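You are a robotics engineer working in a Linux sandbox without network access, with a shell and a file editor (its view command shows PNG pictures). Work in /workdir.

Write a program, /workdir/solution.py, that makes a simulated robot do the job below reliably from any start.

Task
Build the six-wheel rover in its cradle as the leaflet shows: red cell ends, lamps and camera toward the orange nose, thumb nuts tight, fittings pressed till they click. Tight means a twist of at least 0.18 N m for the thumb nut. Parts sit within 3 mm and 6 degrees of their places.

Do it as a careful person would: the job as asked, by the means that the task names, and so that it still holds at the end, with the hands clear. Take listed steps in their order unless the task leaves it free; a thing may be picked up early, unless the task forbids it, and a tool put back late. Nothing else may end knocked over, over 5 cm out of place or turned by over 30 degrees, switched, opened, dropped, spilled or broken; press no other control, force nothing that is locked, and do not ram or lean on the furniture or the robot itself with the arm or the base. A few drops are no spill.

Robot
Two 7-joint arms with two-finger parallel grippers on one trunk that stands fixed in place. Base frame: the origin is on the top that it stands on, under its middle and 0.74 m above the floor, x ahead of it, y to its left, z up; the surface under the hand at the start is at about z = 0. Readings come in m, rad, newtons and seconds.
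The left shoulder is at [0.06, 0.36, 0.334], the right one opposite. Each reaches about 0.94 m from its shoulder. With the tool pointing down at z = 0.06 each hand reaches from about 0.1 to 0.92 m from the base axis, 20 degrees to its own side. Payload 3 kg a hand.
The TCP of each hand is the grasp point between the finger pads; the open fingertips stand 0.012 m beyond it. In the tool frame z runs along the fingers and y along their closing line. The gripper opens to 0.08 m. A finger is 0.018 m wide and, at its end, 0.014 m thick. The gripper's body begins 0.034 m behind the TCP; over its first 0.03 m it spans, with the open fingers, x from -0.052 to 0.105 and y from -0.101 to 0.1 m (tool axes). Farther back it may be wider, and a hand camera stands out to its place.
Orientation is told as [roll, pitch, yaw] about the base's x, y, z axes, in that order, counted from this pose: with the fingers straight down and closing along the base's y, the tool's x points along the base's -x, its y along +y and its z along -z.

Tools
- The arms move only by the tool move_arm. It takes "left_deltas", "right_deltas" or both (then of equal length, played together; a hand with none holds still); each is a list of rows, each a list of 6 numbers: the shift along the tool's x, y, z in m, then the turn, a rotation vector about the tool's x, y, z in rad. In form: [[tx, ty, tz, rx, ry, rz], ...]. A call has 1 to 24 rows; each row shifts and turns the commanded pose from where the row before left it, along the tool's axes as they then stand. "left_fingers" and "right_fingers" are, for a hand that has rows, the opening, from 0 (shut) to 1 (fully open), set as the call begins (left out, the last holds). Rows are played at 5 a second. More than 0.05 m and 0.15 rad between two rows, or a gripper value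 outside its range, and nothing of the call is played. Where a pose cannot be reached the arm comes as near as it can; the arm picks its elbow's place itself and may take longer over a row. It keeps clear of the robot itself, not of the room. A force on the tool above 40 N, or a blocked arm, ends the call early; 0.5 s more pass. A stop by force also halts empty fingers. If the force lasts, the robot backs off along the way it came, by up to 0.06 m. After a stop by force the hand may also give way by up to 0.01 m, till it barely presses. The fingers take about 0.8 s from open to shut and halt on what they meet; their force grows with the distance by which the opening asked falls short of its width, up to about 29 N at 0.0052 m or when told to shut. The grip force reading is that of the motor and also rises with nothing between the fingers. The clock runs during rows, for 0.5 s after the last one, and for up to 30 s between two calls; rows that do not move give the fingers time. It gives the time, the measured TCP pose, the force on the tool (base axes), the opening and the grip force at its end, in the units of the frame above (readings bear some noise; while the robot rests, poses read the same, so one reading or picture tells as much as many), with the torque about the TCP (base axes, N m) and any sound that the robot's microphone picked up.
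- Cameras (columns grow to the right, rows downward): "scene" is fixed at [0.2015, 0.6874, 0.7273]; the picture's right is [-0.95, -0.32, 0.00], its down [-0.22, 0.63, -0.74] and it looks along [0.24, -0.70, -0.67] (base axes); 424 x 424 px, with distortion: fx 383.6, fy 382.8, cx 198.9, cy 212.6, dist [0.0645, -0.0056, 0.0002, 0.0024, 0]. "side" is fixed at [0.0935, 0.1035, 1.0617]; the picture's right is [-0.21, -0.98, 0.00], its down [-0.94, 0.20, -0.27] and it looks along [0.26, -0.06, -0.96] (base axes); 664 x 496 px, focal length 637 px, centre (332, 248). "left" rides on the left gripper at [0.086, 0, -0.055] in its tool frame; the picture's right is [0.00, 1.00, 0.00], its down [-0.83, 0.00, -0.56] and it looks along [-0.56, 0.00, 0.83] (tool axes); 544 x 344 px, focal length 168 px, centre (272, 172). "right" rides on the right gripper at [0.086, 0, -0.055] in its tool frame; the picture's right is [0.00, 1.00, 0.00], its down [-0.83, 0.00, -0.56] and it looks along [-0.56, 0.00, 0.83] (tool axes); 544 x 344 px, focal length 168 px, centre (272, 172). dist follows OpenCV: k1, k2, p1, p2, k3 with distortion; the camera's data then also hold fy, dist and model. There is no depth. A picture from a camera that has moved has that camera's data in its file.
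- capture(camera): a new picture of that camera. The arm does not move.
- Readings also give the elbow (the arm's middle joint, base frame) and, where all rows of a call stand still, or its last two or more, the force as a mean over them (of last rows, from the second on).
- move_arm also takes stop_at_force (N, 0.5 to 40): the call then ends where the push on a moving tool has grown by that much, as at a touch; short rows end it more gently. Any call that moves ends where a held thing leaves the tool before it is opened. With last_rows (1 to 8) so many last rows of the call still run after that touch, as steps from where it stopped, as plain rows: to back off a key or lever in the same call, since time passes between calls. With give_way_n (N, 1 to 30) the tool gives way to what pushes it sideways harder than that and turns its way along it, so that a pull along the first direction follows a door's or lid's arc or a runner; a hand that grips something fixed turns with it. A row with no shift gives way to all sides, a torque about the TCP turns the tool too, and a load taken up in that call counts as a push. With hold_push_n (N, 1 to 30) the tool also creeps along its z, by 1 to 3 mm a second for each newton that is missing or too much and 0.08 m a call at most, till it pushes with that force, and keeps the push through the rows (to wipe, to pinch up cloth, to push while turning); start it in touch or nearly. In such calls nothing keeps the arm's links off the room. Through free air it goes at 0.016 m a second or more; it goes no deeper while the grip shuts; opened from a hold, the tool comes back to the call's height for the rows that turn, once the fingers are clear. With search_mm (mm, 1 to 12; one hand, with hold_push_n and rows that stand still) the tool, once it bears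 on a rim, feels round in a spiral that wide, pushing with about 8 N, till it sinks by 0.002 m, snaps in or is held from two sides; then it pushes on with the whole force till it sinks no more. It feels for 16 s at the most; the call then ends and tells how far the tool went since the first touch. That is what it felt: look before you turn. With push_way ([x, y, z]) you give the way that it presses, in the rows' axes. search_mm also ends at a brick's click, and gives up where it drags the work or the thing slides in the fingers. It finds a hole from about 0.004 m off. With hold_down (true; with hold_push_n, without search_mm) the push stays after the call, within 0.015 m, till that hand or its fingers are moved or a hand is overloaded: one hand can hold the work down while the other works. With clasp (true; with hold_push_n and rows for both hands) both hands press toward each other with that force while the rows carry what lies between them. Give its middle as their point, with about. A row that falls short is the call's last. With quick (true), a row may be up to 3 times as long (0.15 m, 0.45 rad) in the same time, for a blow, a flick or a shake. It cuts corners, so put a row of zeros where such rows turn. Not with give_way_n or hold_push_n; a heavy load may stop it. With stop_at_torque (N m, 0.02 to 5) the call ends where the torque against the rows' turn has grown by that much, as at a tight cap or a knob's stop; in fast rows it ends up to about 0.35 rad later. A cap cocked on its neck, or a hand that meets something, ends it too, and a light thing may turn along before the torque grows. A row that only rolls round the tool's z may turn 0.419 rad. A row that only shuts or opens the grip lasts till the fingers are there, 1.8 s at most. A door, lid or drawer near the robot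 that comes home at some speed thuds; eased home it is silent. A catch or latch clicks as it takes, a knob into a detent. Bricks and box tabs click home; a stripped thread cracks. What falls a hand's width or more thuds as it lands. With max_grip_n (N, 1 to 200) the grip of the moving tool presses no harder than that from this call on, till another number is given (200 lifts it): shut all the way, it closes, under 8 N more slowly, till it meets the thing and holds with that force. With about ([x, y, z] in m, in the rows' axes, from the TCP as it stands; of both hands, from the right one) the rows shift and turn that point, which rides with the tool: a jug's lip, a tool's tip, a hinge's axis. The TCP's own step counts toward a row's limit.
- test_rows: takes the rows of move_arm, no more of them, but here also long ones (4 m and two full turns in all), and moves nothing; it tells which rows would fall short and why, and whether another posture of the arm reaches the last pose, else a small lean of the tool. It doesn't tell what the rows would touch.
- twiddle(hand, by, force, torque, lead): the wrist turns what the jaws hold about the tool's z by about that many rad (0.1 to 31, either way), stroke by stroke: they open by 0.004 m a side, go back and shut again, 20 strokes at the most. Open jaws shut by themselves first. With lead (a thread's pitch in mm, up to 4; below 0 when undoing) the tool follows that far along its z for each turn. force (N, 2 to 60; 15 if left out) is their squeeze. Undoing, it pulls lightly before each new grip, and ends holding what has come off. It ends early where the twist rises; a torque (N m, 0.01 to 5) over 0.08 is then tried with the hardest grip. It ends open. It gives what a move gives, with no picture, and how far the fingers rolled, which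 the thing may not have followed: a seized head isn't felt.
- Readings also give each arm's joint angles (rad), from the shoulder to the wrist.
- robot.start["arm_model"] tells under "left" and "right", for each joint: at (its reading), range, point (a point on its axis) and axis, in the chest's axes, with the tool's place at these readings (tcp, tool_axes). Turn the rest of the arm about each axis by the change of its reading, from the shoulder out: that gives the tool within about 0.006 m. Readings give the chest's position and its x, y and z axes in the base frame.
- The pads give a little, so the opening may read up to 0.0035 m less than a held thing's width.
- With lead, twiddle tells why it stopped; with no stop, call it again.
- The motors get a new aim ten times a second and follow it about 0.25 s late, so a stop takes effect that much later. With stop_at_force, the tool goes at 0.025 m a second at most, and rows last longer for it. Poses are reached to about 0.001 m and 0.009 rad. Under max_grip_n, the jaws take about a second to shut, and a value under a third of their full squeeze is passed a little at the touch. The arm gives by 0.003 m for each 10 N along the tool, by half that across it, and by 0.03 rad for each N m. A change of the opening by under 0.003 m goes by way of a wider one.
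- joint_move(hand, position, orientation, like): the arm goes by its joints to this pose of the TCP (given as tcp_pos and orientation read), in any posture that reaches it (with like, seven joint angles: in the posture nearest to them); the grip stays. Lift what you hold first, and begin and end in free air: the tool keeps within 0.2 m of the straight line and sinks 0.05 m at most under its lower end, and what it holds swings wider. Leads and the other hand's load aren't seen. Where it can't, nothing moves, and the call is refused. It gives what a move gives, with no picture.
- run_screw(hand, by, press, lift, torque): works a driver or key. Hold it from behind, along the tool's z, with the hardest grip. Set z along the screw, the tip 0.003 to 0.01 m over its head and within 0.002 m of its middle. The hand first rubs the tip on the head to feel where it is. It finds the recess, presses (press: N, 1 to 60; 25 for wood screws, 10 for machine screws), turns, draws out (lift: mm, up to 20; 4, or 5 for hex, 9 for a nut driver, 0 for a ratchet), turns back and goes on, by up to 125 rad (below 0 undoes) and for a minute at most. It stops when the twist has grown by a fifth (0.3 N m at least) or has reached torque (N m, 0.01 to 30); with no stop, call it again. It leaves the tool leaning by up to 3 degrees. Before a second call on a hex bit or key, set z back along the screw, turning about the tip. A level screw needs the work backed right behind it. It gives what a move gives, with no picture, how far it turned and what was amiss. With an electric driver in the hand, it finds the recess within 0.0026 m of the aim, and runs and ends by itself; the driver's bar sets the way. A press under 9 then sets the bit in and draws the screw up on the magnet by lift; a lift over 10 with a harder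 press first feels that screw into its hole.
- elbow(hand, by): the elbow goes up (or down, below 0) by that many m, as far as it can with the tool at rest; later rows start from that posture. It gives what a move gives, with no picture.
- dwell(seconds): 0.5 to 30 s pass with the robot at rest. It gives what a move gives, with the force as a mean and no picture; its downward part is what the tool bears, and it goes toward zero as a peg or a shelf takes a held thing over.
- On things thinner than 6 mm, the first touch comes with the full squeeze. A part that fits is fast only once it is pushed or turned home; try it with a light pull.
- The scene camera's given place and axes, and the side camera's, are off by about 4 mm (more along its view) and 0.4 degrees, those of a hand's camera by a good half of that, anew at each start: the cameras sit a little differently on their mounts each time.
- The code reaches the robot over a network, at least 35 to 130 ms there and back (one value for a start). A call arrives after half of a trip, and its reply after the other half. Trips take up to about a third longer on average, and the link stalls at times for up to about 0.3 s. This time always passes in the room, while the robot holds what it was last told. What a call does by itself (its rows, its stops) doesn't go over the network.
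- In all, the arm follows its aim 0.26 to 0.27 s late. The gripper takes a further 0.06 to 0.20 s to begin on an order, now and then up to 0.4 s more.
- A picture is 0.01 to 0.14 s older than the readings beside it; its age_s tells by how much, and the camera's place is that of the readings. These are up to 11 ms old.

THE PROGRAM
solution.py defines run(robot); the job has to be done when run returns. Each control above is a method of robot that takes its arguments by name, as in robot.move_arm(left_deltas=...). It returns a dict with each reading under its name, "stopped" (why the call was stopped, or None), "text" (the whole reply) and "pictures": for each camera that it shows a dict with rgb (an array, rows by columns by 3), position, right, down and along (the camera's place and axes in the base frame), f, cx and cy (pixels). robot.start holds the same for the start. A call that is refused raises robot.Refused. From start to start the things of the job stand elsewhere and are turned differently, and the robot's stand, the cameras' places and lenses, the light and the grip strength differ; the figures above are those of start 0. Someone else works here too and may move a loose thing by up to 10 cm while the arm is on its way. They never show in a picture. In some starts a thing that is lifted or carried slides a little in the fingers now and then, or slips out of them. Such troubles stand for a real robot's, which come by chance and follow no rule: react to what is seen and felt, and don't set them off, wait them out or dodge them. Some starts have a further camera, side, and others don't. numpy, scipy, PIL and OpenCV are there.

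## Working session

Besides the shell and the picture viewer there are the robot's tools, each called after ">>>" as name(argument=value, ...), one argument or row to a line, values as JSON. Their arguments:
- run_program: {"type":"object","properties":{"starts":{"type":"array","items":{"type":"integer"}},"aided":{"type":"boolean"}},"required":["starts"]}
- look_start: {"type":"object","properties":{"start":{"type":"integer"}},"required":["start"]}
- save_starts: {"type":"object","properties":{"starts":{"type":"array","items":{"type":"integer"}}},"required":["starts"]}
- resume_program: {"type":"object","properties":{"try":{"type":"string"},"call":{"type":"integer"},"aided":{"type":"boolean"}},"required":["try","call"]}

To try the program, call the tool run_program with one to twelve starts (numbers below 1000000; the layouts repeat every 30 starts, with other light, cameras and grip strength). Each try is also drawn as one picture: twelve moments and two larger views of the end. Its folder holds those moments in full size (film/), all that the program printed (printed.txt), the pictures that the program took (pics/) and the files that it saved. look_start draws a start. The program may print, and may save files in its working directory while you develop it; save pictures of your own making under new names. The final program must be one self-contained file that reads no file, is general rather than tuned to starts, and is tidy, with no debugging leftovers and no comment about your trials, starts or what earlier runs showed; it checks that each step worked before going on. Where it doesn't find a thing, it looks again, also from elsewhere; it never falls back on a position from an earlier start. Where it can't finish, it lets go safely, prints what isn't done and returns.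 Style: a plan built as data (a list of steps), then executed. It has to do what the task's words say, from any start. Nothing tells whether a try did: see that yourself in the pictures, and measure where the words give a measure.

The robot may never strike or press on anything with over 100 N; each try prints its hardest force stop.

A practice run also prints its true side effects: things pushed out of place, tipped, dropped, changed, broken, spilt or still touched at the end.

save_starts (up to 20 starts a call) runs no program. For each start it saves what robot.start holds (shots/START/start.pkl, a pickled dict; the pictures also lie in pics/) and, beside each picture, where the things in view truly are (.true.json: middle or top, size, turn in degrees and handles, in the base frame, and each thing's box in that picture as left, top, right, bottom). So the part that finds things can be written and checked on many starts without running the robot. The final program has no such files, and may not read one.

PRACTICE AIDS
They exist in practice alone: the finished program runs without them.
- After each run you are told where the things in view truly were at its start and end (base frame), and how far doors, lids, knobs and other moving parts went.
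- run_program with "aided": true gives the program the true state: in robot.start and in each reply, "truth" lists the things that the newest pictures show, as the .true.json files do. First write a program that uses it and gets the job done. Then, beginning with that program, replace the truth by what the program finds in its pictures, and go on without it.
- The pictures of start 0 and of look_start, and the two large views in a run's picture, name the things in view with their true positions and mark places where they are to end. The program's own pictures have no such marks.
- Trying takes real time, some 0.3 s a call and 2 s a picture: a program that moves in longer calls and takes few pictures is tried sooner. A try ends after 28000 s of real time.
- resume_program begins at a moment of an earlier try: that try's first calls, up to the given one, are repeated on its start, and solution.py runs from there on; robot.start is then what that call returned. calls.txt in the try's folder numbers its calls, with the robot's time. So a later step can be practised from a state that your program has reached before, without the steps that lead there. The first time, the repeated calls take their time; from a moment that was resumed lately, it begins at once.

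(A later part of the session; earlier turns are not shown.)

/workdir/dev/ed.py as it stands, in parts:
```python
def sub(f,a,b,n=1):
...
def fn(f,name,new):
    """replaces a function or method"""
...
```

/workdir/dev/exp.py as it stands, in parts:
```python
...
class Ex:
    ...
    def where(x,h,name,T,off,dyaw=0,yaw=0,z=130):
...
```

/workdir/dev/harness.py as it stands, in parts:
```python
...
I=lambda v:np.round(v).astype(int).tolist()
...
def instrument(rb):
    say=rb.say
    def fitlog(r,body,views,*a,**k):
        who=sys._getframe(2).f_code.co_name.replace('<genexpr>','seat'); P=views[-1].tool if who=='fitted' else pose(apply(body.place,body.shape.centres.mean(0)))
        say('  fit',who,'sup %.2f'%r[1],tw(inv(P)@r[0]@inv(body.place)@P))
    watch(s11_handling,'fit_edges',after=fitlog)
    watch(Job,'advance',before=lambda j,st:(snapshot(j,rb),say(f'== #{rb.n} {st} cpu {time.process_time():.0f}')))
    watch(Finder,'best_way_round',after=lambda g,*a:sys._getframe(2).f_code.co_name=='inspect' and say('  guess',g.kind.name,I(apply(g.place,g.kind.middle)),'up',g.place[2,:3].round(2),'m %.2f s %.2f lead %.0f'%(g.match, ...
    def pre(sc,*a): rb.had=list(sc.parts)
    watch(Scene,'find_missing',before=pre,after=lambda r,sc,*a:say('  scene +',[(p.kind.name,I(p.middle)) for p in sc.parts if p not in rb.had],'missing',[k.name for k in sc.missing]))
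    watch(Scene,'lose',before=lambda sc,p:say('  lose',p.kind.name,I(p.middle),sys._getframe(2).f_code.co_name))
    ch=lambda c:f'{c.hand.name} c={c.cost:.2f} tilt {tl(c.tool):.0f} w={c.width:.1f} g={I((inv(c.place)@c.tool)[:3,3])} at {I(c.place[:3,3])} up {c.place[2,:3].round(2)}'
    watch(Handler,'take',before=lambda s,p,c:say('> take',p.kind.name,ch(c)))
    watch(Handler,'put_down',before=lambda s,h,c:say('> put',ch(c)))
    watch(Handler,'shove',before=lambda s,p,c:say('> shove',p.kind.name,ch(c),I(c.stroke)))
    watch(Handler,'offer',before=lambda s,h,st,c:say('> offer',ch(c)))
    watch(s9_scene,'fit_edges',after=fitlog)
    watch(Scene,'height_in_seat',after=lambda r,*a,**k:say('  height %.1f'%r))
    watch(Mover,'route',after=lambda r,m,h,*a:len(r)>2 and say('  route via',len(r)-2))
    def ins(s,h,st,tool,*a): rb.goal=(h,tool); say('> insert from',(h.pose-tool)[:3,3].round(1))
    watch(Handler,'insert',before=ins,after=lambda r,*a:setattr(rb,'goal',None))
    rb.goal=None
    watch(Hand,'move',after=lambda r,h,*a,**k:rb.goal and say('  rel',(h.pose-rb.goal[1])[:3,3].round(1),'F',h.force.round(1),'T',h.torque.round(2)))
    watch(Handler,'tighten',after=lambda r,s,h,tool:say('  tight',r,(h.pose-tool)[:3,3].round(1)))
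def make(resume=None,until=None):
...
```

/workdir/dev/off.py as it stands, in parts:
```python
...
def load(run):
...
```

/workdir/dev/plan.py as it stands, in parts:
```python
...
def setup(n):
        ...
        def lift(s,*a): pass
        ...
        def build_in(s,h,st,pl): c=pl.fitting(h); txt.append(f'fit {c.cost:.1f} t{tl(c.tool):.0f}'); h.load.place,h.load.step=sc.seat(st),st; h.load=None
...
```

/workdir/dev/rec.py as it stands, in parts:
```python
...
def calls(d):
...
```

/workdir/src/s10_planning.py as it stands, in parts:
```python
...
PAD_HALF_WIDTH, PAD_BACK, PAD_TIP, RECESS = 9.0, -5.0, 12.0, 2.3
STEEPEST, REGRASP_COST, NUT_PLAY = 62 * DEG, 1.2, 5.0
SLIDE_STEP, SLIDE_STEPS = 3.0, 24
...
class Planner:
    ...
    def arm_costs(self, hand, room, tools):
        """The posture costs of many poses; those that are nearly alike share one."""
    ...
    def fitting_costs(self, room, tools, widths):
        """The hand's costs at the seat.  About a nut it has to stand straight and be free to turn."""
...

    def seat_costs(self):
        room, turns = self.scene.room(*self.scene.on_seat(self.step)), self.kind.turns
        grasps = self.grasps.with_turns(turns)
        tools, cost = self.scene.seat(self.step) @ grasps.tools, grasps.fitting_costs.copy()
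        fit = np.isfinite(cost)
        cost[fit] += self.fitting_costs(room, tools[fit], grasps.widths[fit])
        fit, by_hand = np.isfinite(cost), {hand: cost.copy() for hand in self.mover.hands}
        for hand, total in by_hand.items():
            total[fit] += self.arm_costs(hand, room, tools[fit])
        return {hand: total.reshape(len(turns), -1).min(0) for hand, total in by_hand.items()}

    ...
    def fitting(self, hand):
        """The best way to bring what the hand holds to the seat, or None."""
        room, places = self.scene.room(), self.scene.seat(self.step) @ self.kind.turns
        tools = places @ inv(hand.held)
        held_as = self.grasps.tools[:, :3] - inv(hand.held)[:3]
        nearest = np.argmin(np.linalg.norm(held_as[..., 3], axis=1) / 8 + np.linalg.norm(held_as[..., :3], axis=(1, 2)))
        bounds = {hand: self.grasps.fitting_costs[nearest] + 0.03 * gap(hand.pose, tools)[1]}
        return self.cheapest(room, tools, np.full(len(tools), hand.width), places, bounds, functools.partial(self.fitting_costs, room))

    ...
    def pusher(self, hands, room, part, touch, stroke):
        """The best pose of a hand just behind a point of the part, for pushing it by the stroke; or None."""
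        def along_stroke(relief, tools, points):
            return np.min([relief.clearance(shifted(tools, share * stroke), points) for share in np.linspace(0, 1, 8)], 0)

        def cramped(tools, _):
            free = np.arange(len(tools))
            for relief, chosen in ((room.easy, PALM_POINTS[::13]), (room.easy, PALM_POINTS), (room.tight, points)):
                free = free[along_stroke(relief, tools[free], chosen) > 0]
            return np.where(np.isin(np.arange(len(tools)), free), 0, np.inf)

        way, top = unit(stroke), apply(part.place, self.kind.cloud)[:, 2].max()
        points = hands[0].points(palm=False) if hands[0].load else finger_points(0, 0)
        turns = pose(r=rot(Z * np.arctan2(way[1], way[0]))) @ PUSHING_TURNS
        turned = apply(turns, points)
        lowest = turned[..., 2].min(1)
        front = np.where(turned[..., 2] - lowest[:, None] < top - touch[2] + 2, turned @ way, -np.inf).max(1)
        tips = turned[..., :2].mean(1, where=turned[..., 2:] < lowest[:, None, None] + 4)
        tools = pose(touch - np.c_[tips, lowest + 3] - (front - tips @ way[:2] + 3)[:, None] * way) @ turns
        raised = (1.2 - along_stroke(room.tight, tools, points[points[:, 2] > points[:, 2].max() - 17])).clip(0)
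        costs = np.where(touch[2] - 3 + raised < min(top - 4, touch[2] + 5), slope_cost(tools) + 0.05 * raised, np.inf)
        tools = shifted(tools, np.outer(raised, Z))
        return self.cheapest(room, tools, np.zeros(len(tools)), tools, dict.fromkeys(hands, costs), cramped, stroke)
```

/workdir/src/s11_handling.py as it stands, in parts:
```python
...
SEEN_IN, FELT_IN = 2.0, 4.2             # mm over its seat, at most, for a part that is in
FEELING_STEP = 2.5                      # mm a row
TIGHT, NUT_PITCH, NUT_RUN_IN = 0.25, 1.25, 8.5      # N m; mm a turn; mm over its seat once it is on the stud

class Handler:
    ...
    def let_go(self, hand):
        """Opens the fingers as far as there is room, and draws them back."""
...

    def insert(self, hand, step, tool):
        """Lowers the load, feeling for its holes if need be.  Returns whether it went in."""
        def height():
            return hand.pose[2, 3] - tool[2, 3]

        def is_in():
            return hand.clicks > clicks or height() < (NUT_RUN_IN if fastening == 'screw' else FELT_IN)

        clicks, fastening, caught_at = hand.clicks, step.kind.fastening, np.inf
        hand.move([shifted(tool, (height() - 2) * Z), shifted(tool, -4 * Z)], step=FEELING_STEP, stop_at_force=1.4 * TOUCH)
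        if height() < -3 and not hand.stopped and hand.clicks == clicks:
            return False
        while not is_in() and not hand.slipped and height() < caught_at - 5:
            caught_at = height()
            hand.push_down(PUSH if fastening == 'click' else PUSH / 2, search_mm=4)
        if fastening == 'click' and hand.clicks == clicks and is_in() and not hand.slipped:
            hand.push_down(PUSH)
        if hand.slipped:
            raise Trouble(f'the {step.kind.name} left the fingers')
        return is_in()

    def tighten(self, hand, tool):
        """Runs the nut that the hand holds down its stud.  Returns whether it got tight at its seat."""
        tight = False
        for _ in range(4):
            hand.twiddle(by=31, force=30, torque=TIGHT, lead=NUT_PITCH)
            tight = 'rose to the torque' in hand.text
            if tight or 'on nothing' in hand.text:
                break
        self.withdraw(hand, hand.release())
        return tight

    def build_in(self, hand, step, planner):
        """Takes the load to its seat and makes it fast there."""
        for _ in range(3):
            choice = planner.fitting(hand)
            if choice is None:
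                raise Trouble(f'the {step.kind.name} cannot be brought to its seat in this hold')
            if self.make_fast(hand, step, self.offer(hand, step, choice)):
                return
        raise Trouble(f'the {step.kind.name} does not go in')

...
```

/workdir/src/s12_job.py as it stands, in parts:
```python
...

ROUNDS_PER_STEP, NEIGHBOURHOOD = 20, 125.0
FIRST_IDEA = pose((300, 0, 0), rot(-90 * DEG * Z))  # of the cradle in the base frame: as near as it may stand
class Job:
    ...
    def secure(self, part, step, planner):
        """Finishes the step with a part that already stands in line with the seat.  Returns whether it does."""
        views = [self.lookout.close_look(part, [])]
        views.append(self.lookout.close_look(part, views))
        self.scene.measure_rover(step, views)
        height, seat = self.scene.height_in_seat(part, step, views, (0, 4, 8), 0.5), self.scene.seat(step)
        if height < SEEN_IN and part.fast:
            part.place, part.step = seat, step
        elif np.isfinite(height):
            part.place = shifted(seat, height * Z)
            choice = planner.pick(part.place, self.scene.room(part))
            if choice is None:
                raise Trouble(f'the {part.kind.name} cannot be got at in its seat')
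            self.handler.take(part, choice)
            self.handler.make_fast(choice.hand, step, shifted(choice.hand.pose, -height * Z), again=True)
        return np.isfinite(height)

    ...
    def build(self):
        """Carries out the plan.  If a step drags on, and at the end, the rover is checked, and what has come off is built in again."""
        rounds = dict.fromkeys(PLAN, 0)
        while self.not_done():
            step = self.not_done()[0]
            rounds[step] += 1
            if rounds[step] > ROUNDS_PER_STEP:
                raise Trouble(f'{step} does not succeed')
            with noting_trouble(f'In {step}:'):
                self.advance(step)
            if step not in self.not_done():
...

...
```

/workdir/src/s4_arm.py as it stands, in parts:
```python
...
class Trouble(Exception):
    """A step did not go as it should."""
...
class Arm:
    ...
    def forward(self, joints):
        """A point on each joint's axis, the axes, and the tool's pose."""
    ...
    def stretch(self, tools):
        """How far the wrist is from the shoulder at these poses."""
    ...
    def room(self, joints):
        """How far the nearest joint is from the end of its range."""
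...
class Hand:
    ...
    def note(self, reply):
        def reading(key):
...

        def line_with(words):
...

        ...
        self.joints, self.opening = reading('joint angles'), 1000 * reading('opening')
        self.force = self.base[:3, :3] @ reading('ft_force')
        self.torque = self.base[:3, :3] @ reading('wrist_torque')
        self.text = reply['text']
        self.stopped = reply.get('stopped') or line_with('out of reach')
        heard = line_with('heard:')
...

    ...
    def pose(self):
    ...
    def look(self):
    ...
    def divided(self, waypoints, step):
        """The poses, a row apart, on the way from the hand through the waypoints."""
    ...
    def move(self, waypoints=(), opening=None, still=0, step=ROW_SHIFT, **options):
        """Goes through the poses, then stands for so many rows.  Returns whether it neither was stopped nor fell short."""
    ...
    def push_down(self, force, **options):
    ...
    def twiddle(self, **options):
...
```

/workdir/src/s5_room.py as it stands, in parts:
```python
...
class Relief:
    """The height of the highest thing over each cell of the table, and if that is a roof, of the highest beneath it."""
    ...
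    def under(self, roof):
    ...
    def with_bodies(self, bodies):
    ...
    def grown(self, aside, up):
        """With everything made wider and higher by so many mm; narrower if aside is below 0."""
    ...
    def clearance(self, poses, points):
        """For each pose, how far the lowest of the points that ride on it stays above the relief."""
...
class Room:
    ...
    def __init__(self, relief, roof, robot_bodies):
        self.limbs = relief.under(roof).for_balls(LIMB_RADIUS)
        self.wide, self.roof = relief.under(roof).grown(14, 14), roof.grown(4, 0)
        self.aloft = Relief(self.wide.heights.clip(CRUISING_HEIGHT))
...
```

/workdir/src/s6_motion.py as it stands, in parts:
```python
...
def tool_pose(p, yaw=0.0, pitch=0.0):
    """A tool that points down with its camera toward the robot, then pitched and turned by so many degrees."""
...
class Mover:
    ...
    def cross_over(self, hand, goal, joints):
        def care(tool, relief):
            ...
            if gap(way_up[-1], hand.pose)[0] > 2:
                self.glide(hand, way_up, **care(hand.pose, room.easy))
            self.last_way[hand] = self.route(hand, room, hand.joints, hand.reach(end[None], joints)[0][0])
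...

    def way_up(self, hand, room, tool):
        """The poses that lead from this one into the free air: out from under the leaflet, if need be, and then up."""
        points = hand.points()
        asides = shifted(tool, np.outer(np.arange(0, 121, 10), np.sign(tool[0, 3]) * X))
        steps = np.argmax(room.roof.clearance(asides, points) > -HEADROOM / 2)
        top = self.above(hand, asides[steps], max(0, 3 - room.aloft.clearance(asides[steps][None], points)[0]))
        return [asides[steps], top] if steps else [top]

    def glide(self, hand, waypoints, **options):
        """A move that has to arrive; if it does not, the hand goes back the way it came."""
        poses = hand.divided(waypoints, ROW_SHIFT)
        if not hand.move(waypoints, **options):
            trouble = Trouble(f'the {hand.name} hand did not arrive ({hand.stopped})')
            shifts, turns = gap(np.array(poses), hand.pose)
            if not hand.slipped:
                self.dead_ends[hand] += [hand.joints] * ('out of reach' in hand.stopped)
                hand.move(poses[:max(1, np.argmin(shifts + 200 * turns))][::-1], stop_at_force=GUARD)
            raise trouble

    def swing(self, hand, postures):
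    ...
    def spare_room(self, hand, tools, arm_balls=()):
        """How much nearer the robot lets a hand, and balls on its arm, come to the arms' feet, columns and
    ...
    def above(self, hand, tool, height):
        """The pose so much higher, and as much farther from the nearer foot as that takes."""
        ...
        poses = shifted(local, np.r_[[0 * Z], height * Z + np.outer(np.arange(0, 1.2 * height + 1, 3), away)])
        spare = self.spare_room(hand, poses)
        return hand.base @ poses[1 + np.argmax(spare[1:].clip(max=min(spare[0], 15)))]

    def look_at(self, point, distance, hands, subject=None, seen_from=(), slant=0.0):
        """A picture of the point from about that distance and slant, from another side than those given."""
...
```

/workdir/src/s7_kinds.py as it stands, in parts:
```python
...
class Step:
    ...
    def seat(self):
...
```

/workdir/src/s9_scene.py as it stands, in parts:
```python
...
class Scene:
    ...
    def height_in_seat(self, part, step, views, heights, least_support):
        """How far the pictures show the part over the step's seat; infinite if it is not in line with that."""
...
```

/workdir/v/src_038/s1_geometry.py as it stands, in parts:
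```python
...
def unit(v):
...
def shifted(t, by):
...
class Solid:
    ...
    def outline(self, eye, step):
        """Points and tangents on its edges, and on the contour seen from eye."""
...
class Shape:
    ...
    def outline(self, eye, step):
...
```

```bash
cd /workdir; cp -r src v/src_040; cat > dev/e9.py <<'E'
from ed import *
# --- leaning counts as a stop; the clock
sub('s4',"""        self.text = reply['text']
        self.stopped = reply.get('stopped') or line_with('out of reach')""","""        self.time, self.text = reply['time_s'], reply['text']
        self.stopped = reply.get('stopped') or line_with('out of reach') or line_with('leant on')""")
# --- out from under the leaflet
sub('s5',"self.wide, self.roof = relief.under(roof).grown(14, 14), roof.grown(4, 0)","self.wide, self.roof = relief.under(roof).grown(14, 14), roof.grown(16, 0)")
fn('s6','way_up','''
    def way_up(self, hand, room, tool):
        """The poses that lead from this one into the free air: out from under the leaflet, if need be, and then up."""
        def lacking(tools):
            return (3 - room.aloft.clearance(tools, points)).clip(0)

        def is_under_roof(tools):
            return room.roof.clearance(tools, points) < -HEADROOM / 2

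        points, asides = hand.points(), []
        if is_under_roof(tool[None])[0]:
            side, lengths = np.sign(tool[0, 3]), np.tile(np.arange(0, 161, 8), 3)
            tools = shifted(tool, unit([(side, 0, 0), (side, -1, 0), (0, -1, 0)]).repeat(len(lengths) // 3, 0) * lengths[:, None])
            spare = room.tight.clearance(tools, points).reshape(3, -1)
            blocked = np.cumsum(spare < min(spare[0, 0], 0) - 1, 1).ravel() > 0
            asides = [tools[np.argmin(lengths + lacking(tools) + 500 * blocked + 1000 * is_under_roof(tools))]]
            tool = asides[0]
        return asides + [self.above(hand, tool, lacking(tool[None])[0])]
''')
sub('s6',"self.glide(hand, way_up, **care(hand.pose, room.easy))","self.glide(hand, way_up, leeway=25, **care(hand.pose, room.easy))")
fn('s6','glide','''
    def glide(self, hand, waypoints, leeway=0, **options):
        """A move that has to arrive, or to end within the leeway for want of reach; else the hand goes back the way it came."""
        poses = hand.divided(waypoints, ROW_SHIFT)
        if hand.move(waypoints, **options):
            return
        shifts, turns = gap(np.array(poses), hand.pose)
        fell_short, trouble = 'out of reach' in hand.stopped, Trouble(f'the {hand.name} hand did not arrive ({hand.stopped})')
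        if fell_short and shifts[-1] < leeway:
            return
        if not hand.slipped:
            self.dead_ends[hand] += [hand.joints] * fell_short
            hand.move(poses[:max(1, np.argmin(shifts + 200 * turns))][::-1], stop_at_force=GUARD)
        raise trouble
''')
sub('s6','''        spare = self.spare_room(hand, poses)
        return hand.base @ poses[1 + np.argmax(spare[1:].clip(max=min(spare[0], 15)))]''','''        spare = self.spare_room(hand, poses)
        dead_ends = hand.arm.forward(np.reshape(self.dead_ends[hand], (-1, 7)))[2]
        wanted = min(spare[0], 15) + 12 * np.sum(gap(dead_ends, local)[0] < 100)
        return hand.base @ poses[1 + np.argmax(spare[1:].clip(max=wanted))]''')
# --- nuts: room for the strokes
sub('s10',"STEEPEST, REGRASP_COST, NUT_PLAY = 62 * DEG, 1.2, 5.0","STEEPEST, REGRASP_COST = 62 * DEG, 1.2\nNUT_PLAY, NUT_STRETCH = 5.0, 345.0      # what the strokes about a nut need: room round the fingers, and an arm that is not folded up")
sub('s10',"            total[fit] += self.arm_costs(hand, room, tools[fit])\n","            total[fit] += self.arm_costs(hand, room, tools[fit]) + self.stroke_costs(hand, tools[fit])\n")
sub('s10',"    def seat_costs(self):",'''    def stroke_costs(self, hand, tools):
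        folded = hand.arm.stretch(inv(hand.base) @ tools) < NUT_STRETCH
        return np.where(folded & (self.kind.fastening == 'screw'), np.inf, 0)

    def seat_costs(self):''')
sub('s10',"bounds = {hand: self.grasps.fitting_costs[nearest] + 0.03 * gap(hand.pose, tools)[1]}","bounds = {hand: self.grasps.fitting_costs[nearest] + 0.03 * gap(hand.pose, tools)[1] + self.stroke_costs(hand, tools)}")
# --- the pusher comes down behind the part
sub('s10','''        tools = shifted(tools, np.outer(raised, Z))
''','''        tools, outline = shifted(tools, np.outer(raised, Z)), Relief().with_bodies([part]).grown(2, 1)
        for _ in range(4):
            lands_on_it = np.isfinite(costs)
            lands_on_it[lands_on_it] = outline.clearance(tools[lands_on_it], points) < 0
            tools[lands_on_it] = shifted(tools[lands_on_it], -2 * way)
        costs[lands_on_it] = np.inf
''')
# --- inserting
sub('s11',"FEELING_STEP = 2.5                      # mm a row\n","FEELING_STEP, ASTRAY = 2.5, 5.5         # mm a row; mm beside its seat for a part that has found a wrong hole\nLIGHT_PULL = 2.5                        # N\n")
fn('s11','insert','''
    def insert(self, hand, step, tool):
        """Lowers the load, feeling for its holes if need be.  Returns whether it went in."""
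        def height():
            return hand.pose[2, 3] - tool[2, 3]

        def is_astray():
            return np.linalg.norm((hand.pose - tool)[:2, 3]) > ASTRAY

        def is_in():
            return hand.clicks > clicks or height() < (NUT_RUN_IN if fastening == 'screw' else FELT_IN) and not is_astray()

        clicks, fastening, caught_at = hand.clicks, step.kind.fastening, np.inf
        hand.move([shifted(tool, (height() - 2) * Z), shifted(tool, -4 * Z)], step=FEELING_STEP, stop_at_force=1.4 * TOUCH)
        if height() < -3 and not hand.stopped and hand.clicks == clicks:
            return False
        while not is_in() and not is_astray() and not hand.slipped and height() < caught_at - 5:
            caught_at = height()
            hand.push_down(PUSH if fastening == 'click' else PUSH / 2, search_mm=4)
        if fastening == 'click' and hand.clicks == clicks and is_in() and not hand.slipped:
            hand.push_down(PUSH)
        if hand.slipped:
            raise Trouble(f'the {step.kind.name} left the fingers')
        return is_in() and (fastening != 'click' or hand.clicks > clicks or self.resists_pull(hand))

    def resists_pull(self, hand):
        """Whether the load stays in its seat against a light pull, as one does that has clicked home before."""
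        start = hand.pose
        for _ in range(12):
            hand.move([shifted(hand.pose, 0.7 * Z)], still=3)
            if hand.force[2] < -LIGHT_PULL:
                hand.push_down(PUSH)
                return True
            if hand.pose[2, 3] - start[2, 3] > 4:
                break
        return False
''')
fn('s11','tighten','''
    def tighten(self, hand):
        """Runs the nut that the hand holds down its stud.  Returns whether it got tight."""
        for _ in range(4):
            hand.twiddle(by=31, force=30, torque=TIGHT, lead=NUT_PITCH)
            if hand.stopped:
                break
        return 'rose to the torque' in hand.text
''')
fn('s11','make_fast','''
    def make_fast(self, hand, step, tool):
        """Pushes or screws the load home and lets go of it, or else lifts it off.  Returns whether it went in."""
        part = hand.load
        if not self.insert(hand, step, tool):
            self.lift(hand, 20)
            return False
        part.fast = part.kind.fastening != 'screw' or self.tighten(hand)
        self.let_go(hand)
        if part.fast and self.scene.height_in_seat(part, step, [hand.look()], [0], 0.4) < SEEN_IN:
            part.place, part.step = self.scene.seat(step), step
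        return True
''')
sub('s12',"""            self.handler.make_fast(choice.hand, step, shifted(choice.hand.pose, -height * Z), again=True)
""","""            if not self.handler.make_fast(choice.hand, step, shifted(choice.hand.pose, -height * Z)):
                part.fast = False
                self.handler.build_in(choice.hand, step, planner)
""")
# --- a limit to the whole
sub('s12',"ROUNDS_PER_STEP, NEIGHBOURHOOD = 20, 125.0","ROUNDS_PER_STEP, TIME_ALLOWED, NEIGHBOURHOOD = 20, 3300.0, 125.0")
sub('s12',"            if rounds[step] > ROUNDS_PER_STEP:","            if rounds[step] > ROUNDS_PER_STEP or max(hand.time for hand in self.hands) > TIME_ALLOWED:")
E
cd dev && python e9.py; cd ..; sed -i "s/watch(Handler,'tighten',after=lambda r,s,h,tool:say('  tight',r,(h.pose-tool)\[:3,3\].round(1)))/watch(Handler,'tighten',after=lambda r,s,h:say('  tight',r)); watch(Handler,'resists_pull',after=lambda r,s,h:say('!! pull test',r))/" dev/harness.py; tail -32 dev/harness.py | grep -n tight; cat dev/rec.py | head -60; python - <<'E'
import pickle
s=pickle.load(open('/workdir/shots/0/start.pkl','rb')); print([k for k in s])
E
```

```text
9:    watch(Handler,'tighten',after=lambda r,s,h:say('  tight',r)); watch(Handler,'resists_pull',after=lambda r,s,h:say('!! pull test',r))
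"""development recorder: logs every call with its reply"""
import pickle,time,os,sys,numpy as np
STD=('left_','right_','chest','time_s','left joints','right joints')
def extra(r): return ' | '.join(l for l in r['text'].split('\n') if not l.startswith(STD+('stops so far',))).replace('the force on the tool changed by as much as was asked; the commanded pose now lies on the row\'s line, as far along as the tool got','force')
class Rec:
    def __init__(s,robot,verbose=True):
        s.robot=robot; s.start=robot.start; s.Refused=robot.Refused; s.f=open('calls.pkl','wb'); s.n=0; s.npic=0; s.log=open('log.txt','w',buffering=1); s.t0=time.time(); s.t=0
        pickle.dump(('start',{},robot.start),s.f)
    def say(s,*a): print(*a,file=s.log)
    def __getattr__(s,name):
        fn=getattr(s.robot,name)
        def call(**kw):
            s.n+=1
            try: r=fn(**kw)
            except s.Refused as e:
                pickle.dump((name,kw,str(e)),s.f); s.say(f'#{s.n} {name} REFUSED',e); raise
            pickle.dump((name,kw,r),s.f); s.f.flush(); s.last=r
            if name=='capture': s.say(f'#{s.n} pic {s.npic}',kw['camera']); s.npic+=1; return r
            if name=='test_rows': s.say(f'#{s.n} test',r['text'][:200].replace('\n',' | ')); return r
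            s.t=r['time_s']; h=kw.get('hand') or ('left' if 'left_deltas' in kw else 'right' if 'right_deltas' in kw else getattr(s,'h','left')); s.h=h
            o=' '.join(f'{k}={len(v) if k.endswith("deltas") else np.round(v,3).tolist()}' for k,v in kw.items() if k not in('hand','like','position','orientation'))
            s.say(f'#{s.n} t={r["time_s"]} {name} {o.replace("_deltas","").replace(h+"_fingers","f")} ->',np.round(np.array(r[h+'_tcp_pos'])*1000,1).tolist(),'F',r[h+'_ft_force'],'op %.1f'%(1000*r[h+'_opening']),extra(r))
            return r
        return call
def calls(d):
    f=open(d+'/calls.pkl','rb'); out=[]
    while True:
        try: out.append(pickle.load(f))
        except (EOFError,pickle.UnpicklingError): return out
['stopped', 'text', 'time_s', 'left_tcp_pos', 'left_orientation', 'left_ft_force', 'left_wrist_torque', 'left_opening', 'left_gripper_force', 'left_joint angles', 'left_elbow', 'right_tcp_pos', 'right_orientation', 'right_ft_force', 'right_wrist_torque', 'right_opening', 'right_gripper_force', 'right_joint angles', 'right_elbow', 'chest position', 'chest axes', 'pictures', 'arm_model']
```

```bash
cd /workdir; python dev/lg.py 040_start27 540 550 -v | grep "^#" | cut -c1-150; python - <<'E'
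import sys; sys.path[:0]=['dev']
from rec import calls
import numpy as np
C=calls('runs/040_start29')
F=[];G=[]
for name,kw,r in C[1:]:
    if name=='move_arm' and isinstance(r,dict):
        h='left' if 'left_deltas' in kw else 'right'
        rows=np.array(kw[h+'_deltas'])
        (F if np.abs(rows).max()<1e-9 and 'hold_push_n' not in kw else G).append(r[h+'_ft_force'][2]) if not r['stopped'] else 0
print(len(F),np.percentile(F,[2,16,50,84,98]),len(G),np.percentile(G,[2,16,50,84,98]))
print([r['text'] for n,k,r in C[1:] if n=='move_arm' and 'hold_push_n' in k][1][-900:])
E
```

```text
#540 right=1 stop_at_force=8.0 -> [302.3,-192.7,94.7] F [0,3.1,-5.4] op 24.1 right hand out of reach,approached as far as the arm can: row 1 (row 1: j
#541 right=1 stop_at_force=8.0 -> [303.1,-194.3,88.8] F [-0.1,-1.7,0.8] op 24.1 head pan,tilt: [-0.232,1.084] | : force
#542 right=1 stop_at_force=8.0 -> [304.2,-193.2,96.8] F [0.5,1.6,-6.6] op 24.1 right hand out of reach,approached as far as the arm can: row 1 (row 1:
#543 right=1 stop_at_force=8.0 -> [304.2,-194,90.5] F [0.5,-1.8,-5.5] op 24.1 head pan,tilt: [-0.232,1.084]
#544 right=1 stop_at_force=8.0 -> [305.2,-192.5,98.4] F [0.2,1.4,-6.2] op 24.1 right hand out of reach,approached as far as the arm can: row 1 (row 1:
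#545 right=1 stop_at_force=8.0 -> [304.8,-194.6,92.1] F [-0.6,-2.5,1.1] op 24.1 head pan,tilt: [-0.232,1.084] | heard: pop
#546 right=1 stop_at_force=8.0 -> [305.7,-193.4,109.4] F [0.1,1.7,-5.8] op 24.1 head pan,tilt: [-0.232,1.084]
#547 joint_move  -> [240.2,-360,563.8] F [1.3,-0.1,-8.5] op 23.8 head pan,tilt: [-0.232,1.084]
#548 joint_move  -> [437.5,98.4,443.3] F [-0.1,0,0.3] op 77.6 head pan,tilt: [-0.232,1.084]
#549 joint_move  -> [274,-211.3,144.7] F [-0.4,0,0.1] op 77.6 head pan,tilt: [-0.232,1.084]
#550 pic 156 left
78 [-0.946 -0.5    0.1    0.5    0.946] 198 [-1.206 -0.748 -0.2    0.5    0.906]
.94]
left_wrist_torque: [0.03, 0.0, -0.07]
left_opening: 0.0168
left_gripper_force: 34.9
left_joint angles: [0.862, 0.363, 0.204, 2.538, 0.346, 0.086, -0.871]
left_elbow: [0.17, 0.2053, 0.5994]
right_tcp_pos: [0.2404, -0.36, 0.5639]
right_orientation: [0.0, -0.042, 0.002]
right_ft_force: [-0.2, -0.6, 0.5]
right_mean force: [0.2, -0.09, -0.01]
right_wrist_torque: [0.0, 0.01, 0.02]
right_opening: 0.0798
right_gripper_force: 0.0
right_joint angles: [0.0, -1.1, 0.0, 2.3, 0.0, 1.899, -0.002]
right_elbow: [-0.181, -0.3615, 0.5532]
left joints allow a turn about the tool's z of: [4.014, -3.491]
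the left tool went since the first touch: [0.0002, 0.0001, -0.0025]
chest position: [-0.0, -0.0, 0.3339]
chest axes: [[1.0, 0.0, 0.0], [0.0, 1.0, 0.0], [0.0, 0.0, 1.0]]
heard: snap
stopped in row 5 (left hand): it sank and bears again, or is held from two sides; the commanded pose is now the measured one
```

```bash
cd /workdir; grep -n "\.force\|\.torque" src/*.py | cut -c1-140; cat > dev/e10.py <<'E'
from ed import *
sub('s4',"""        self.force = self.base[:3, :3] @ reading('ft_force')
        self.torque = self.base[:3, :3] @ reading('wrist_torque')
""","""        self.force = reading('mean force' if f'{self.name}_mean force' in reply else 'ft_force')
""")
sub('s11',"LIGHT_PULL = 2.5  ","LIGHT_PULL = 1.6  ")
E
cd dev; python e10.py; cd ..; sed -i "s/,'T',h.torque.round(2))))/)))/" dev/harness.py; grep -n "rel'" dev/harness.py; cat dev/plan.py | head -60; (time python dev/plan.py q 21 27) 2>&1 | cut -c1-250 | tail -12
```

```text
src/s11_handling.py:160:            if hand.force[2] < -LIGHT_PULL:
src/s4_arm.py:126:        self.force = self.base[:3, :3] @ reading('ft_force')
src/s4_arm.py:127:        self.torque = self.base[:3, :3] @ reading('wrist_torque')
59:    watch(Hand,'move',after=lambda r,h,*a,**k:rb.goal and say('  rel',(h.pose-rb.goal[1])[:3,3].round(1),'F',h.force.round(1),'T',h.torque.round(2)))
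"""plays the plan offline on recorded scenes"""
from ana import *
K={k.name:k for k in CONTENTS}
SN={1:'030_start1',3:'030_start3',5:'027_start5',6:'028_start6',0:'030_start0',2:'030_start2',4:'030_start4',11:'030_start11',14:'030_start14',20:'030_start20'}
for d in sorted(glob.glob('/workdir/runs/0[3-9][2-9]_start*')+glob.glob('/workdir/runs/0[4-9][01]_start*')):
    if glob.glob(d+'/snap_*') and open(d+'/log.txt').read(3)=='#1 ': SN[int(d.split('start')[-1])%30]=os.path.basename(d)
DET={int(f.split('start')[-1][:-4]):f for f in glob.glob('/workdir/v/det_*.pkl')}
ALL=sorted(set(SN)|set(DET))
def setup(n):
    class Rb: start=pickle.load(open(f'/workdir/shots/{n%30}/start.pkl','rb'))
    job=Job(Rb); sc=job.scene; sc.unseen=[]
    for h in job.hands: h.base=inv(station(n))
    if n in SN:
        d='/workdir/runs/'+SN[n]; old=restore(Rb,f"{d}/snap_{min(int(f.split('_')[-1][:-4]) for f in glob.glob(d+'/snap_*'))}.pkl").scene.parts
        sc.parts=[Part(p.kind.shape,p.place,p.kind) for p in old]
    else: sc.parts=[Part(K[a].shape,T,K[a]) for a,T in pickle.load(open(DET[n],'rb'))]
    sc.missing=[]; return job
def play(n,verbose):
    job=setup(n); sc,mv=job.scene,job.mover; T0=time.time(); line=[]; txt=[]
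    Bs=lambda p:I(apply(inv(job.hands[0].base),p.middle)[:2])
    class Fake(Handler):
        def take(s,p,c):
            h=c.hand; h.load,h.held,h.width,h.opening=p,inv(c.tool)@c.place,c.width,c.width; h.reported=inv(h.base)@c.tool; h.joints=c.joints
            txt.append(f'[{p.kind.name if p.kind is not st.kind else ""} {h.name[0]} {Bs(p)} c={c.cost:.1f} t{tl(c.tool):.0f} w={c.width:.0f} s{mv.spare_in_posture(h,c.joints[None])[0]:.0f}]')
        def lift(s,*a): pass
        def measure_hold(s,*a): pass
        def put_down(s,h,c): k=h.load.kind; u=c.place[2,:3]; rs=(k.rests@k.turns[:,:3,:3]).reshape(-1,3); r=rs[(rs@u).argmax()]; R=c.place[:3,:3]@rot(np.cross(r,u)/np.sinc(np.arccos((r@u).clip(-1,1))/np.pi)); txt.append("TIP"*int(r@u<0.99)); P=pose(apply(c.place,k.middle)-R@k.middle,R); h.load.place=shifted(P,Z*(apply(c.place,k.cloud)[:,2].min()-apply(P,k.cloud)[:,2].min())); txt.append(f'put {Bs(h.load)} t{tl(c.tool):.0f}'); h.load=None
        def shove(s,p,c): a=Bs(p); p.place=c.place; txt.append(f'SHOVE {p.kind.name} {c.hand.name[0]} {a}->{Bs(p)} c={c.cost:.1f} t{tl(c.tool):.0f}')
        def build_in(s,h,st,pl): c=pl.fitting(h); txt.append(f'fit {c.cost:.1f} t{tl(c.tool):.0f}'); h.load.place,h.load.step=sc.seat(st),st; h.load=None
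    for h in job.hands: h.look=lambda:None
    job.handler=Fake(mv,sc); job.lookout.inspect=lambda p:True; job.secure=lambda *a:False
    def nothing(*a): raise Trouble('missing')
    job.lookout.search_table=nothing
    for st in PLAN:
        t=time.time(); txt.clear()
        for k in range(7):
            try: job.advance(st)
            except Trouble as e: txt.append(f'TROUBLE {e}'); k=9; break
            if st not in job.not_done(): break
        if st in job.not_done():
            txt.append('FAILED'); k=9
            for h in job.hands: h.load=None
            p=[p for p in sc.loose() if p.kind is st.kind]; p=p[0] if p else sc.parts.append(Part(st.kind.shape,pose(),st.kind)) or sc.parts[-1]; p.place,p.step=sc.seat(st),st
        s=' '.join(txt); line.append(str(k))
        if verbose or k>2 or "SHOVE" in s or "TIP" in s or max(map(float,re.findall(r'c=([\d.]+)',s)),default=0)>5: print(f' {n} {st.kind.name} {time.time()-t:.0f}s',s)
    print(n,''.join(line),'%.0fs'%(time.time()-T0),flush=True)
if __name__=='__main__':
    for r in map(int,sys.argv[2:] or ALL): play(r,sys.argv[1]=='v')
 21 cell 8s SHOVE cell l [611, 287]->[634, 287] c=3.4 t33 [ l [634, 287] c=2.7 t27 w=64 s182]  put [590, 362] t5 [ l [590, 362] c=0.2 t0 w=18 s177] fit 0.1 t0
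21 1200010000001000001 26s
 27 cell 4s [yellow wheel l [467, 196] c=0.6 t9 w=18 s123]  put [135, -145] t0 [yellow wheel r [321, 240] c=0.6 t0 w=18 s86]  put [138, 140] t10 [ l [423, 274] c=2.6 t32 w=64 s139]  put [540, 212] t5 [ l [540, 212] c=0.2 t0 w=18 s167] fit 0.0 t0
27 2300110010000000000 18s

real	0m44.782s
user	0m46.416s
sys	0m0.280s
```

```bash
cd /workdir; sed -i "s/,'T',h.torque.round(2)))/))/" dev/harness.py; grep -n "rel'" dev/harness.py; cat dev/stub.py; cp dev/stub.py solution.py; python - <<'E'
import sys; sys.path[:0]=['dev']
from plan import *
job=setup(21); mv=job.mover; h=job.hands[0]; room=job.scene.room(); h.opening=0
for p in [(-245,294,18),(-200,330,18),(-150,330,18),(-20,330,20),(300,0,30)]:
  for yaw,pitch in ((0,0),(0,33),(90,33)):
    T=tool_pose(p,yaw,pitch); t=time.time(); w=mv.way_up(h,room,T); print(p,yaw,pitch,[I(x[:3,3]) for x in w],'%.2f'%(time.time()-t))
mv.dead_ends[h].append(h.joints); print(I(mv.above(h,h.pose,30)[:3,3]-h.pose[:3,3]))
print(LEAFLET_HALF_WIDTH,LEAFLET_FOOT)
E
```

```text
59:    watch(Hand,'move',after=lambda r,h,*a,**k:rb.goal and say('  rel',(h.pose-rb.goal[1])[:3,3].round(1),'F',h.force.round(1)))
import sys; sys.path.insert(0,'/workdir/dev')
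from harness import make
run=make()
(-245, 294, 18) 0 0 [[-333, 294, 18], [-333, 294, 90]] 0.01
(-245, 294, 18) 0 33 [[-333, 294, 18], [-333, 294, 93]] 0.01
(-245, 294, 18) 90 33 [[-301, 294, 18], [-301, 294, 93]] 0.01
(-200, 330, 18) 0 0 [[-336, 330, 18], [-336, 330, 90]] 0.01
(-200, 330, 18) 0 33 [[-336, 330, 18], [-336, 330, 93]] 0.01
(-200, 330, 18) 90 33 [[-296, 330, 18], [-296, 330, 93]] 0.01
(-150, 330, 18) 0 0 [[-150, 186, 18], [-150, 186, 90]] 0.01
(-150, 330, 18) 0 33 [[-150, 330, 18], [-150, 330, 279]] 0.01
(-150, 330, 18) 90 33 [[-246, 234, 18], [-246, 234, 93]] 0.01
(-20, 330, 20) 0 0 [[-20, 186, 20], [-20, 186, 90]] 0.01
(-20, 330, 20) 0 33 [[-20, 330, 20], [-20, 330, 279]] 0.01
(-20, 330, 20) 90 33 [[-20, 314, 20], [-20, 314, 270]] 0.01
(300, 0, 30) 0 0 [[300, 0, 90]] 0.00
(300, 0, 30) 0 33 [[300, 0, 93]] 0.00
(300, 0, 30) 90 33 [[300, 0, 93]] 0.00
[0, 0, 30]
210.0 208.8
```

```bash
cd /workdir; sed -i 's/np.tile(np.arange(0, 161, 8), 3)/np.tile(np.arange(0, 241, 8), 3)/' src/s6_motion.py
```

```text
(no output)
```

>>> run_program(
  starts=[51,57,30,49],
)

```text
start 51: the program ran to its end; ended at 1437 s after 721 calls; force stops 0; side effects: none; picture: runs/041_start51/film.png
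truly, at the start (base frame, m): rover deck middle [0.495, 0.05, 0.036], turned -90.0 degrees; sample canister middle [0.296, -0.36, 0.017], turned -26.0 degrees; green cell middle [0.612, 0.288, 0.009], turned 46.0 degrees; green cell middle [0.458, 0.423, 0.019], turned 9.0 degrees; yellow wheel unit middle [0.313, 0.253, 0.039], turned -90.0 degrees; yellow wheel unit middle [0.444, 0.297, 0.039], turned 82.0 degrees; yellow wheel unit middle [0.245, 0.176, 0.039], turned 8.0 degrees; blue wheel unit middle [0.25, 0.028, 0.039], turned 47.0 degrees; blue wheel unit middle [0.243, -0.142, 0.039], turned -166.0 degrees; blue wheel unit middle [0.414, -0.234, 0.039], turned 50.0 degrees; headlamp bar middle [0.403, -0.159, 0.019], turned -86.0 degrees; rear bumper middle [0.281, -0.06, 0.018], turned 179.0 degrees; thumb nut middle [0.215, 0.29, 0.009], turned -169.0 degrees; thumb nut middle [0.491, 0.215, 0.017], turned -66.0 degrees; camera mast middle [0.5, -0.13, 0.055], turned -90.0 degrees; rover camera middle [0.275, -0.243, 0.021], turned -119.0 degrees
truly, at the end (base frame, m): rover deck middle [0.347, 0.049, 0.079], turned -90.0 degrees; sample canister middle [0.32, -0.011, 0.083], turned -23.0 degrees; yellow wheel unit middle [0.3, 0.119, 0.048], turned -90.0 degrees; yellow wheel unit middle [0.3, -0.021, 0.048], turned -91.0 degrees; yellow wheel unit middle [0.3, 0.049, 0.048], turned -89.0 degrees; blue wheel unit middle [0.395, 0.049, 0.048], turned -90.0 degrees; blue wheel unit middle [0.395, 0.119, 0.048], turned -90.0 degrees; blue wheel unit middle [0.395, -0.021, 0.048], turned -90.0 degrees; headlamp bar middle [0.348, -0.079, 0.057], turned -89.0 degrees; rear bumper middle [0.347, 0.177, 0.056], turned -90.0 degrees; thumb nut middle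 [0.347, 0.145, 0.074], turned 112.0 degrees; thumb nut middle [0.347, -0.047, 0.074], turned -79.0 degrees; camera mast middle [0.375, -0.013, 0.112], turned -90.0 degrees; rover camera middle [0.375, -0.013, 0.16], turned -89.0 degrees; radio dish middle [0.375, 0.113, 0.09], turned -175.0 degrees; whip aerial middle [0.317, 0.112, 0.106], turned -87.0 degrees
done 19 troubles 3 t=1437 cpu 105 mem 356

start 57: the program ran to its end; ended at 1644 s after 823 calls; force stops 0; side effects: none; picture: runs/041_start57/film.png
truly, at the start (base frame, m): rover deck middle [0.432, -0.11, 0.036], turned 82.0 degrees; sample canister middle [0.411, -0.355, 0.027], turned 73.0 degrees; green cell middle [0.424, 0.275, 0.019], turned -9.0 degrees; green cell middle [0.413, 0.141, 0.019], turned 120.0 degrees; yellow wheel unit middle [0.208, -0.092, 0.033], turned -90.0 degrees; yellow wheel unit middle [0.467, 0.197, 0.039], turned -85.0 degrees; yellow wheel unit middle [0.321, 0.241, 0.039], turned 41.0 degrees; blue wheel unit middle [0.519, -0.398, 0.025], turned -66.0 degrees; blue wheel unit middle [0.299, -0.522, 0.023], turned -60.0 degrees; blue wheel unit middle [0.218, -0.455, 0.039], turned -87.0 degrees; headlamp bar middle [0.211, -0.299, 0.019], turned 158.0 degrees; rear bumper middle [0.184, 0.059, 0.018], turned 35.0 degrees; thumb nut middle [0.201, 0.24, 0.017], turned -82.0 degrees; thumb nut middle [0.202, 0.182, 0.017], turned 110.0 degrees; camera mast middle [0.45, -0.28, 0.055], turned -90.0 degrees; rover camera middle [0.211, -0.198, 0.021], turned -86.0 degrees
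truly, at the end (base frame, m): rover deck middle [0.301, -0.1, 0.079], turned -90.0 degrees; sample canister middle [0.273, -0.16, 0.083], turned 49.0 degrees; green cell middle [0.301, -0.06, 0.049], turned -90.0 degrees; green cell middle [0.3, -0.14, 0.049], turned -90.0 degrees; yellow wheel unit middle [0.253, -0.03, 0.048], turned -90.0 degrees; yellow wheel unit middle [0.253, -0.169, 0.048], turned -91.0 degrees; yellow wheel unit middle [0.253, -0.099, 0.048], turned -90.0 degrees; blue wheel unit middle [0.348, -0.17, 0.048], turned -90.0 degrees; blue wheel unit middle [0.348, -0.03, 0.048], turned -91.0 degrees; blue wheel unit middle [0.348, -0.1, 0.048], turned -90.0 degrees; headlamp bar middle [0.3, -0.228, 0.057], turned -91.0 degrees; rear bumper middle [0.301, 0.028, 0.056], turned 90.0 degrees; thumb nut middle [0.301, -0.004, 0.074], turned -90.0 degrees; thumb nut middle [0.3, -0.196, 0.074], turned 129.0 degrees; camera mast middle [0.329, -0.162, 0.112], turned -90.0 degrees; rover camera middle [0.329, -0.162, 0.16], turned -90.0 degrees
done 19 troubles 4 t=1644 cpu 116 mem 427

start 30: the program ran to its end; ended at 1329 s after 611 calls; force stops 0; side effects: none; picture: runs/041_start30/film.png
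truly, at the start (base frame, m): rover deck middle [0.487, 0.009, 0.036], turned -90.0 degrees; sample canister middle [0.509, -0.293, 0.027], turned 164.0 degrees; green cell middle [0.388, 0.318, 0.019], turned 149.0 degrees; green cell middle [0.17, 0.27, 0.009], turned 127.0 degrees; yellow wheel unit middle [0.566, 0.287, 0.026], turned 148.0 degrees; yellow wheel unit middle [0.313, 0.275, 0.039], turned -90.0 degrees; yellow wheel unit middle [0.226, 0.115, 0.029], turned -84.0 degrees; blue wheel unit middle [0.192, -0.062, 0.026], turned -9.0 degrees; blue wheel unit middle [0.399, -0.195, 0.039], turned -178.0 degrees; blue wheel unit middle [0.218, -0.118, 0.029], turned 89.0 degrees; headlamp bar middle [0.244, -0.345, 0.019], turned 39.0 degrees; rear bumper middle [0.276, 0.18, 0.018], turned -60.0 degrees; thumb nut middle [0.471, 0.34, 0.017], turned -23.0 degrees; thumb nut middle [0.375, 0.229, 0.017], turned -10.0 degrees; camera mast middle [0.5, -0.18, 0.055], turned -90.0 degrees; rover camera middle [0.378, -0.336, 0.021], turned 92.0 degrees
truly, at the end (base frame, m): rover deck middle [0.35, 0.0, 0.079], turned -89.0 degrees; sample canister middle [0.323, -0.061, 0.083], turned 177.0 degrees; green cell middle [0.349, 0.04, 0.049], turned -90.0 degrees; green cell middle [0.35, -0.04, 0.049], turned -89.0 degrees; yellow wheel unit middle [0.302, -0.001, 0.048], turned -89.0 degrees; yellow wheel unit middle [0.303, -0.071, 0.048], turned -89.0 degrees; yellow wheel unit middle [0.302, 0.069, 0.048], turned -90.0 degrees; blue wheel unit middle [0.397, 0.0, 0.048], turned -90.0 degrees; blue wheel unit middle [0.398, -0.07, 0.048], turned -89.0 degrees; blue wheel unit middle [0.397, 0.07, 0.048], turned -89.0 degrees; headlamp bar middle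 [0.351, -0.128, 0.057], turned -89.0 degrees; rear bumper middle [0.349, 0.128, 0.056], turned -90.0 degrees; thumb nut middle [0.349, 0.096, 0.074], turned 7.0 degrees; thumb nut middle [0.35, -0.096, 0.074], turned -29.0 degrees; camera mast middle [0.378, -0.062, 0.112], turned -89.0 degrees; rover camera middle [0.378, -0.062, 0.16], turned -89.0 degrees
done 19 troubles 4 t=1329 cpu 87 mem 360

start 49: the program ran to its end; ended at 1352 s after 682 calls; force stops 0; side effects: none; picture: runs/041_start49/film.png
truly, at the start (base frame, m): rover deck middle [0.495, 0.0, 0.036], turned -90.0 degrees; sample canister middle [0.386, -0.2, 0.027], turned -87.0 degrees; green cell middle [0.443, 0.329, 0.019], turned -122.0 degrees; green cell middle [0.518, 0.338, 0.019], turned 80.0 degrees; yellow wheel unit middle [0.191, 0.129, 0.023], turned 29.0 degrees; yellow wheel unit middle [0.313, 0.275, 0.039], turned -90.0 degrees; yellow wheel unit middle [0.111, 0.143, 0.029], turned -133.0 degrees; blue wheel unit middle [0.262, -0.179, 0.039], turned -1.0 degrees; blue wheel unit middle [0.224, 0.0, 0.039], turned -50.0 degrees; blue wheel unit middle [0.245, -0.379, 0.039], turned -34.0 degrees; headlamp bar middle [0.263, -0.278, 0.019], turned -153.0 degrees; rear bumper middle [0.261, 0.361, 0.018], turned -90.0 degrees; thumb nut middle [0.387, 0.361, 0.017], turned 159.0 degrees; thumb nut middle [0.578, 0.307, 0.007], turned -107.0 degrees; camera mast middle [0.5, -0.18, 0.055], turned -90.0 degrees; rover camera middle [0.37, -0.352, 0.021], turned 5.0 degrees
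truly, at the end (base frame, m): rover deck middle [0.349, 0.001, 0.079], turned -90.0 degrees; sample canister middle [0.322, -0.059, 0.083], turned -110.0 degrees; green cell middle [0.35, 0.04, 0.049], turned -89.0 degrees; green cell middle [0.35, -0.04, 0.049], turned -90.0 degrees; yellow wheel unit middle [0.302, 0.07, 0.048], turned -90.0 degrees; yellow wheel unit middle [0.302, -0.069, 0.048], turned -90.0 degrees; yellow wheel unit middle [0.302, 0.0, 0.048], turned -89.0 degrees; blue wheel unit middle [0.397, 0.071, 0.048], turned -89.0 degrees; blue wheel unit middle [0.397, -0.07, 0.048], turned -90.0 degrees; blue wheel unit middle [0.397, 0.0, 0.048], turned -90.0 degrees; headlamp bar middle [0.349, -0.128, 0.057], turned -90.0 degrees; rear bumper middle [0.35, 0.128, 0.056], turned 90.0 degrees; thumb nut middle [0.35, 0.096, 0.074], turned 153.0 degrees; thumb nut middle [0.35, -0.096, 0.074], turned -155.0 degrees; camera mast middle [0.377, -0.061, 0.112], turned -90.0 degrees; rover camera middle [0.377, -0.061, 0.16], turned -90.0 degrees
done 19 troubles 2 t=1352 cpu 105 mem 343
```

```bash
cd /workdir; python dev/sm.py 041 | cut -c1-170
```

```text
041_start30
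  #229  yellow wheel 0 : the fingers did not get down to the yellow wheel.
  #236  yellow wheel 0 : there is no free way for the left hand.
  #250  yellow wheel 0 : the fingers did not get down to the yellow wheel.
  #258  yellow wheel 0 : there is no free way for the left hand.
  #611 END done 19 troubles 4 t=1329 cpu 87 mem 360
041_start49
  #229 pull test False
  #292 > shove bumper right c=1.89 tilt 17 w=0.0 g=[38, 3, 20] at [-368, -89, 11] up [0.   0.03 1.  ] [-12, 0, 0]
  #396  thumb nut 96 : the thumb nut is no longer where it was.
  #404  thumb nut 96 : the thumb nut is not where it was.
  #682 END done 19 troubles 2 t=1352 cpu 105 mem 343
041_start51
  #448  thumb nut -96 : the fingers did not get down to the thumb nut.
  #563  solar panel 0 : the solar panel has slid in the fingers.
  #687  camera 0 : the fingers did not get down to the camera.
  #721 END done 19 troubles 3 t=1437 cpu 105 mem 356
041_start57
  #518  thumb nut 96 : the left hand did not arrive (left hand out of reach, approached as far as the arm can: row 2 (row 2: joint 4 at i
  #531  thumb nut 96 : the left hand did not arrive (left hand out of reach, approached as far as the arm can: row 1 (row 1: joint 4, 7 a
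  #786  camera 0 : the camera is no longer where it was.
  #794  camera 0 : the camera is not where it was.
  #823 END done 19 troubles 4 t=1644 cpu 116 mem 427
```

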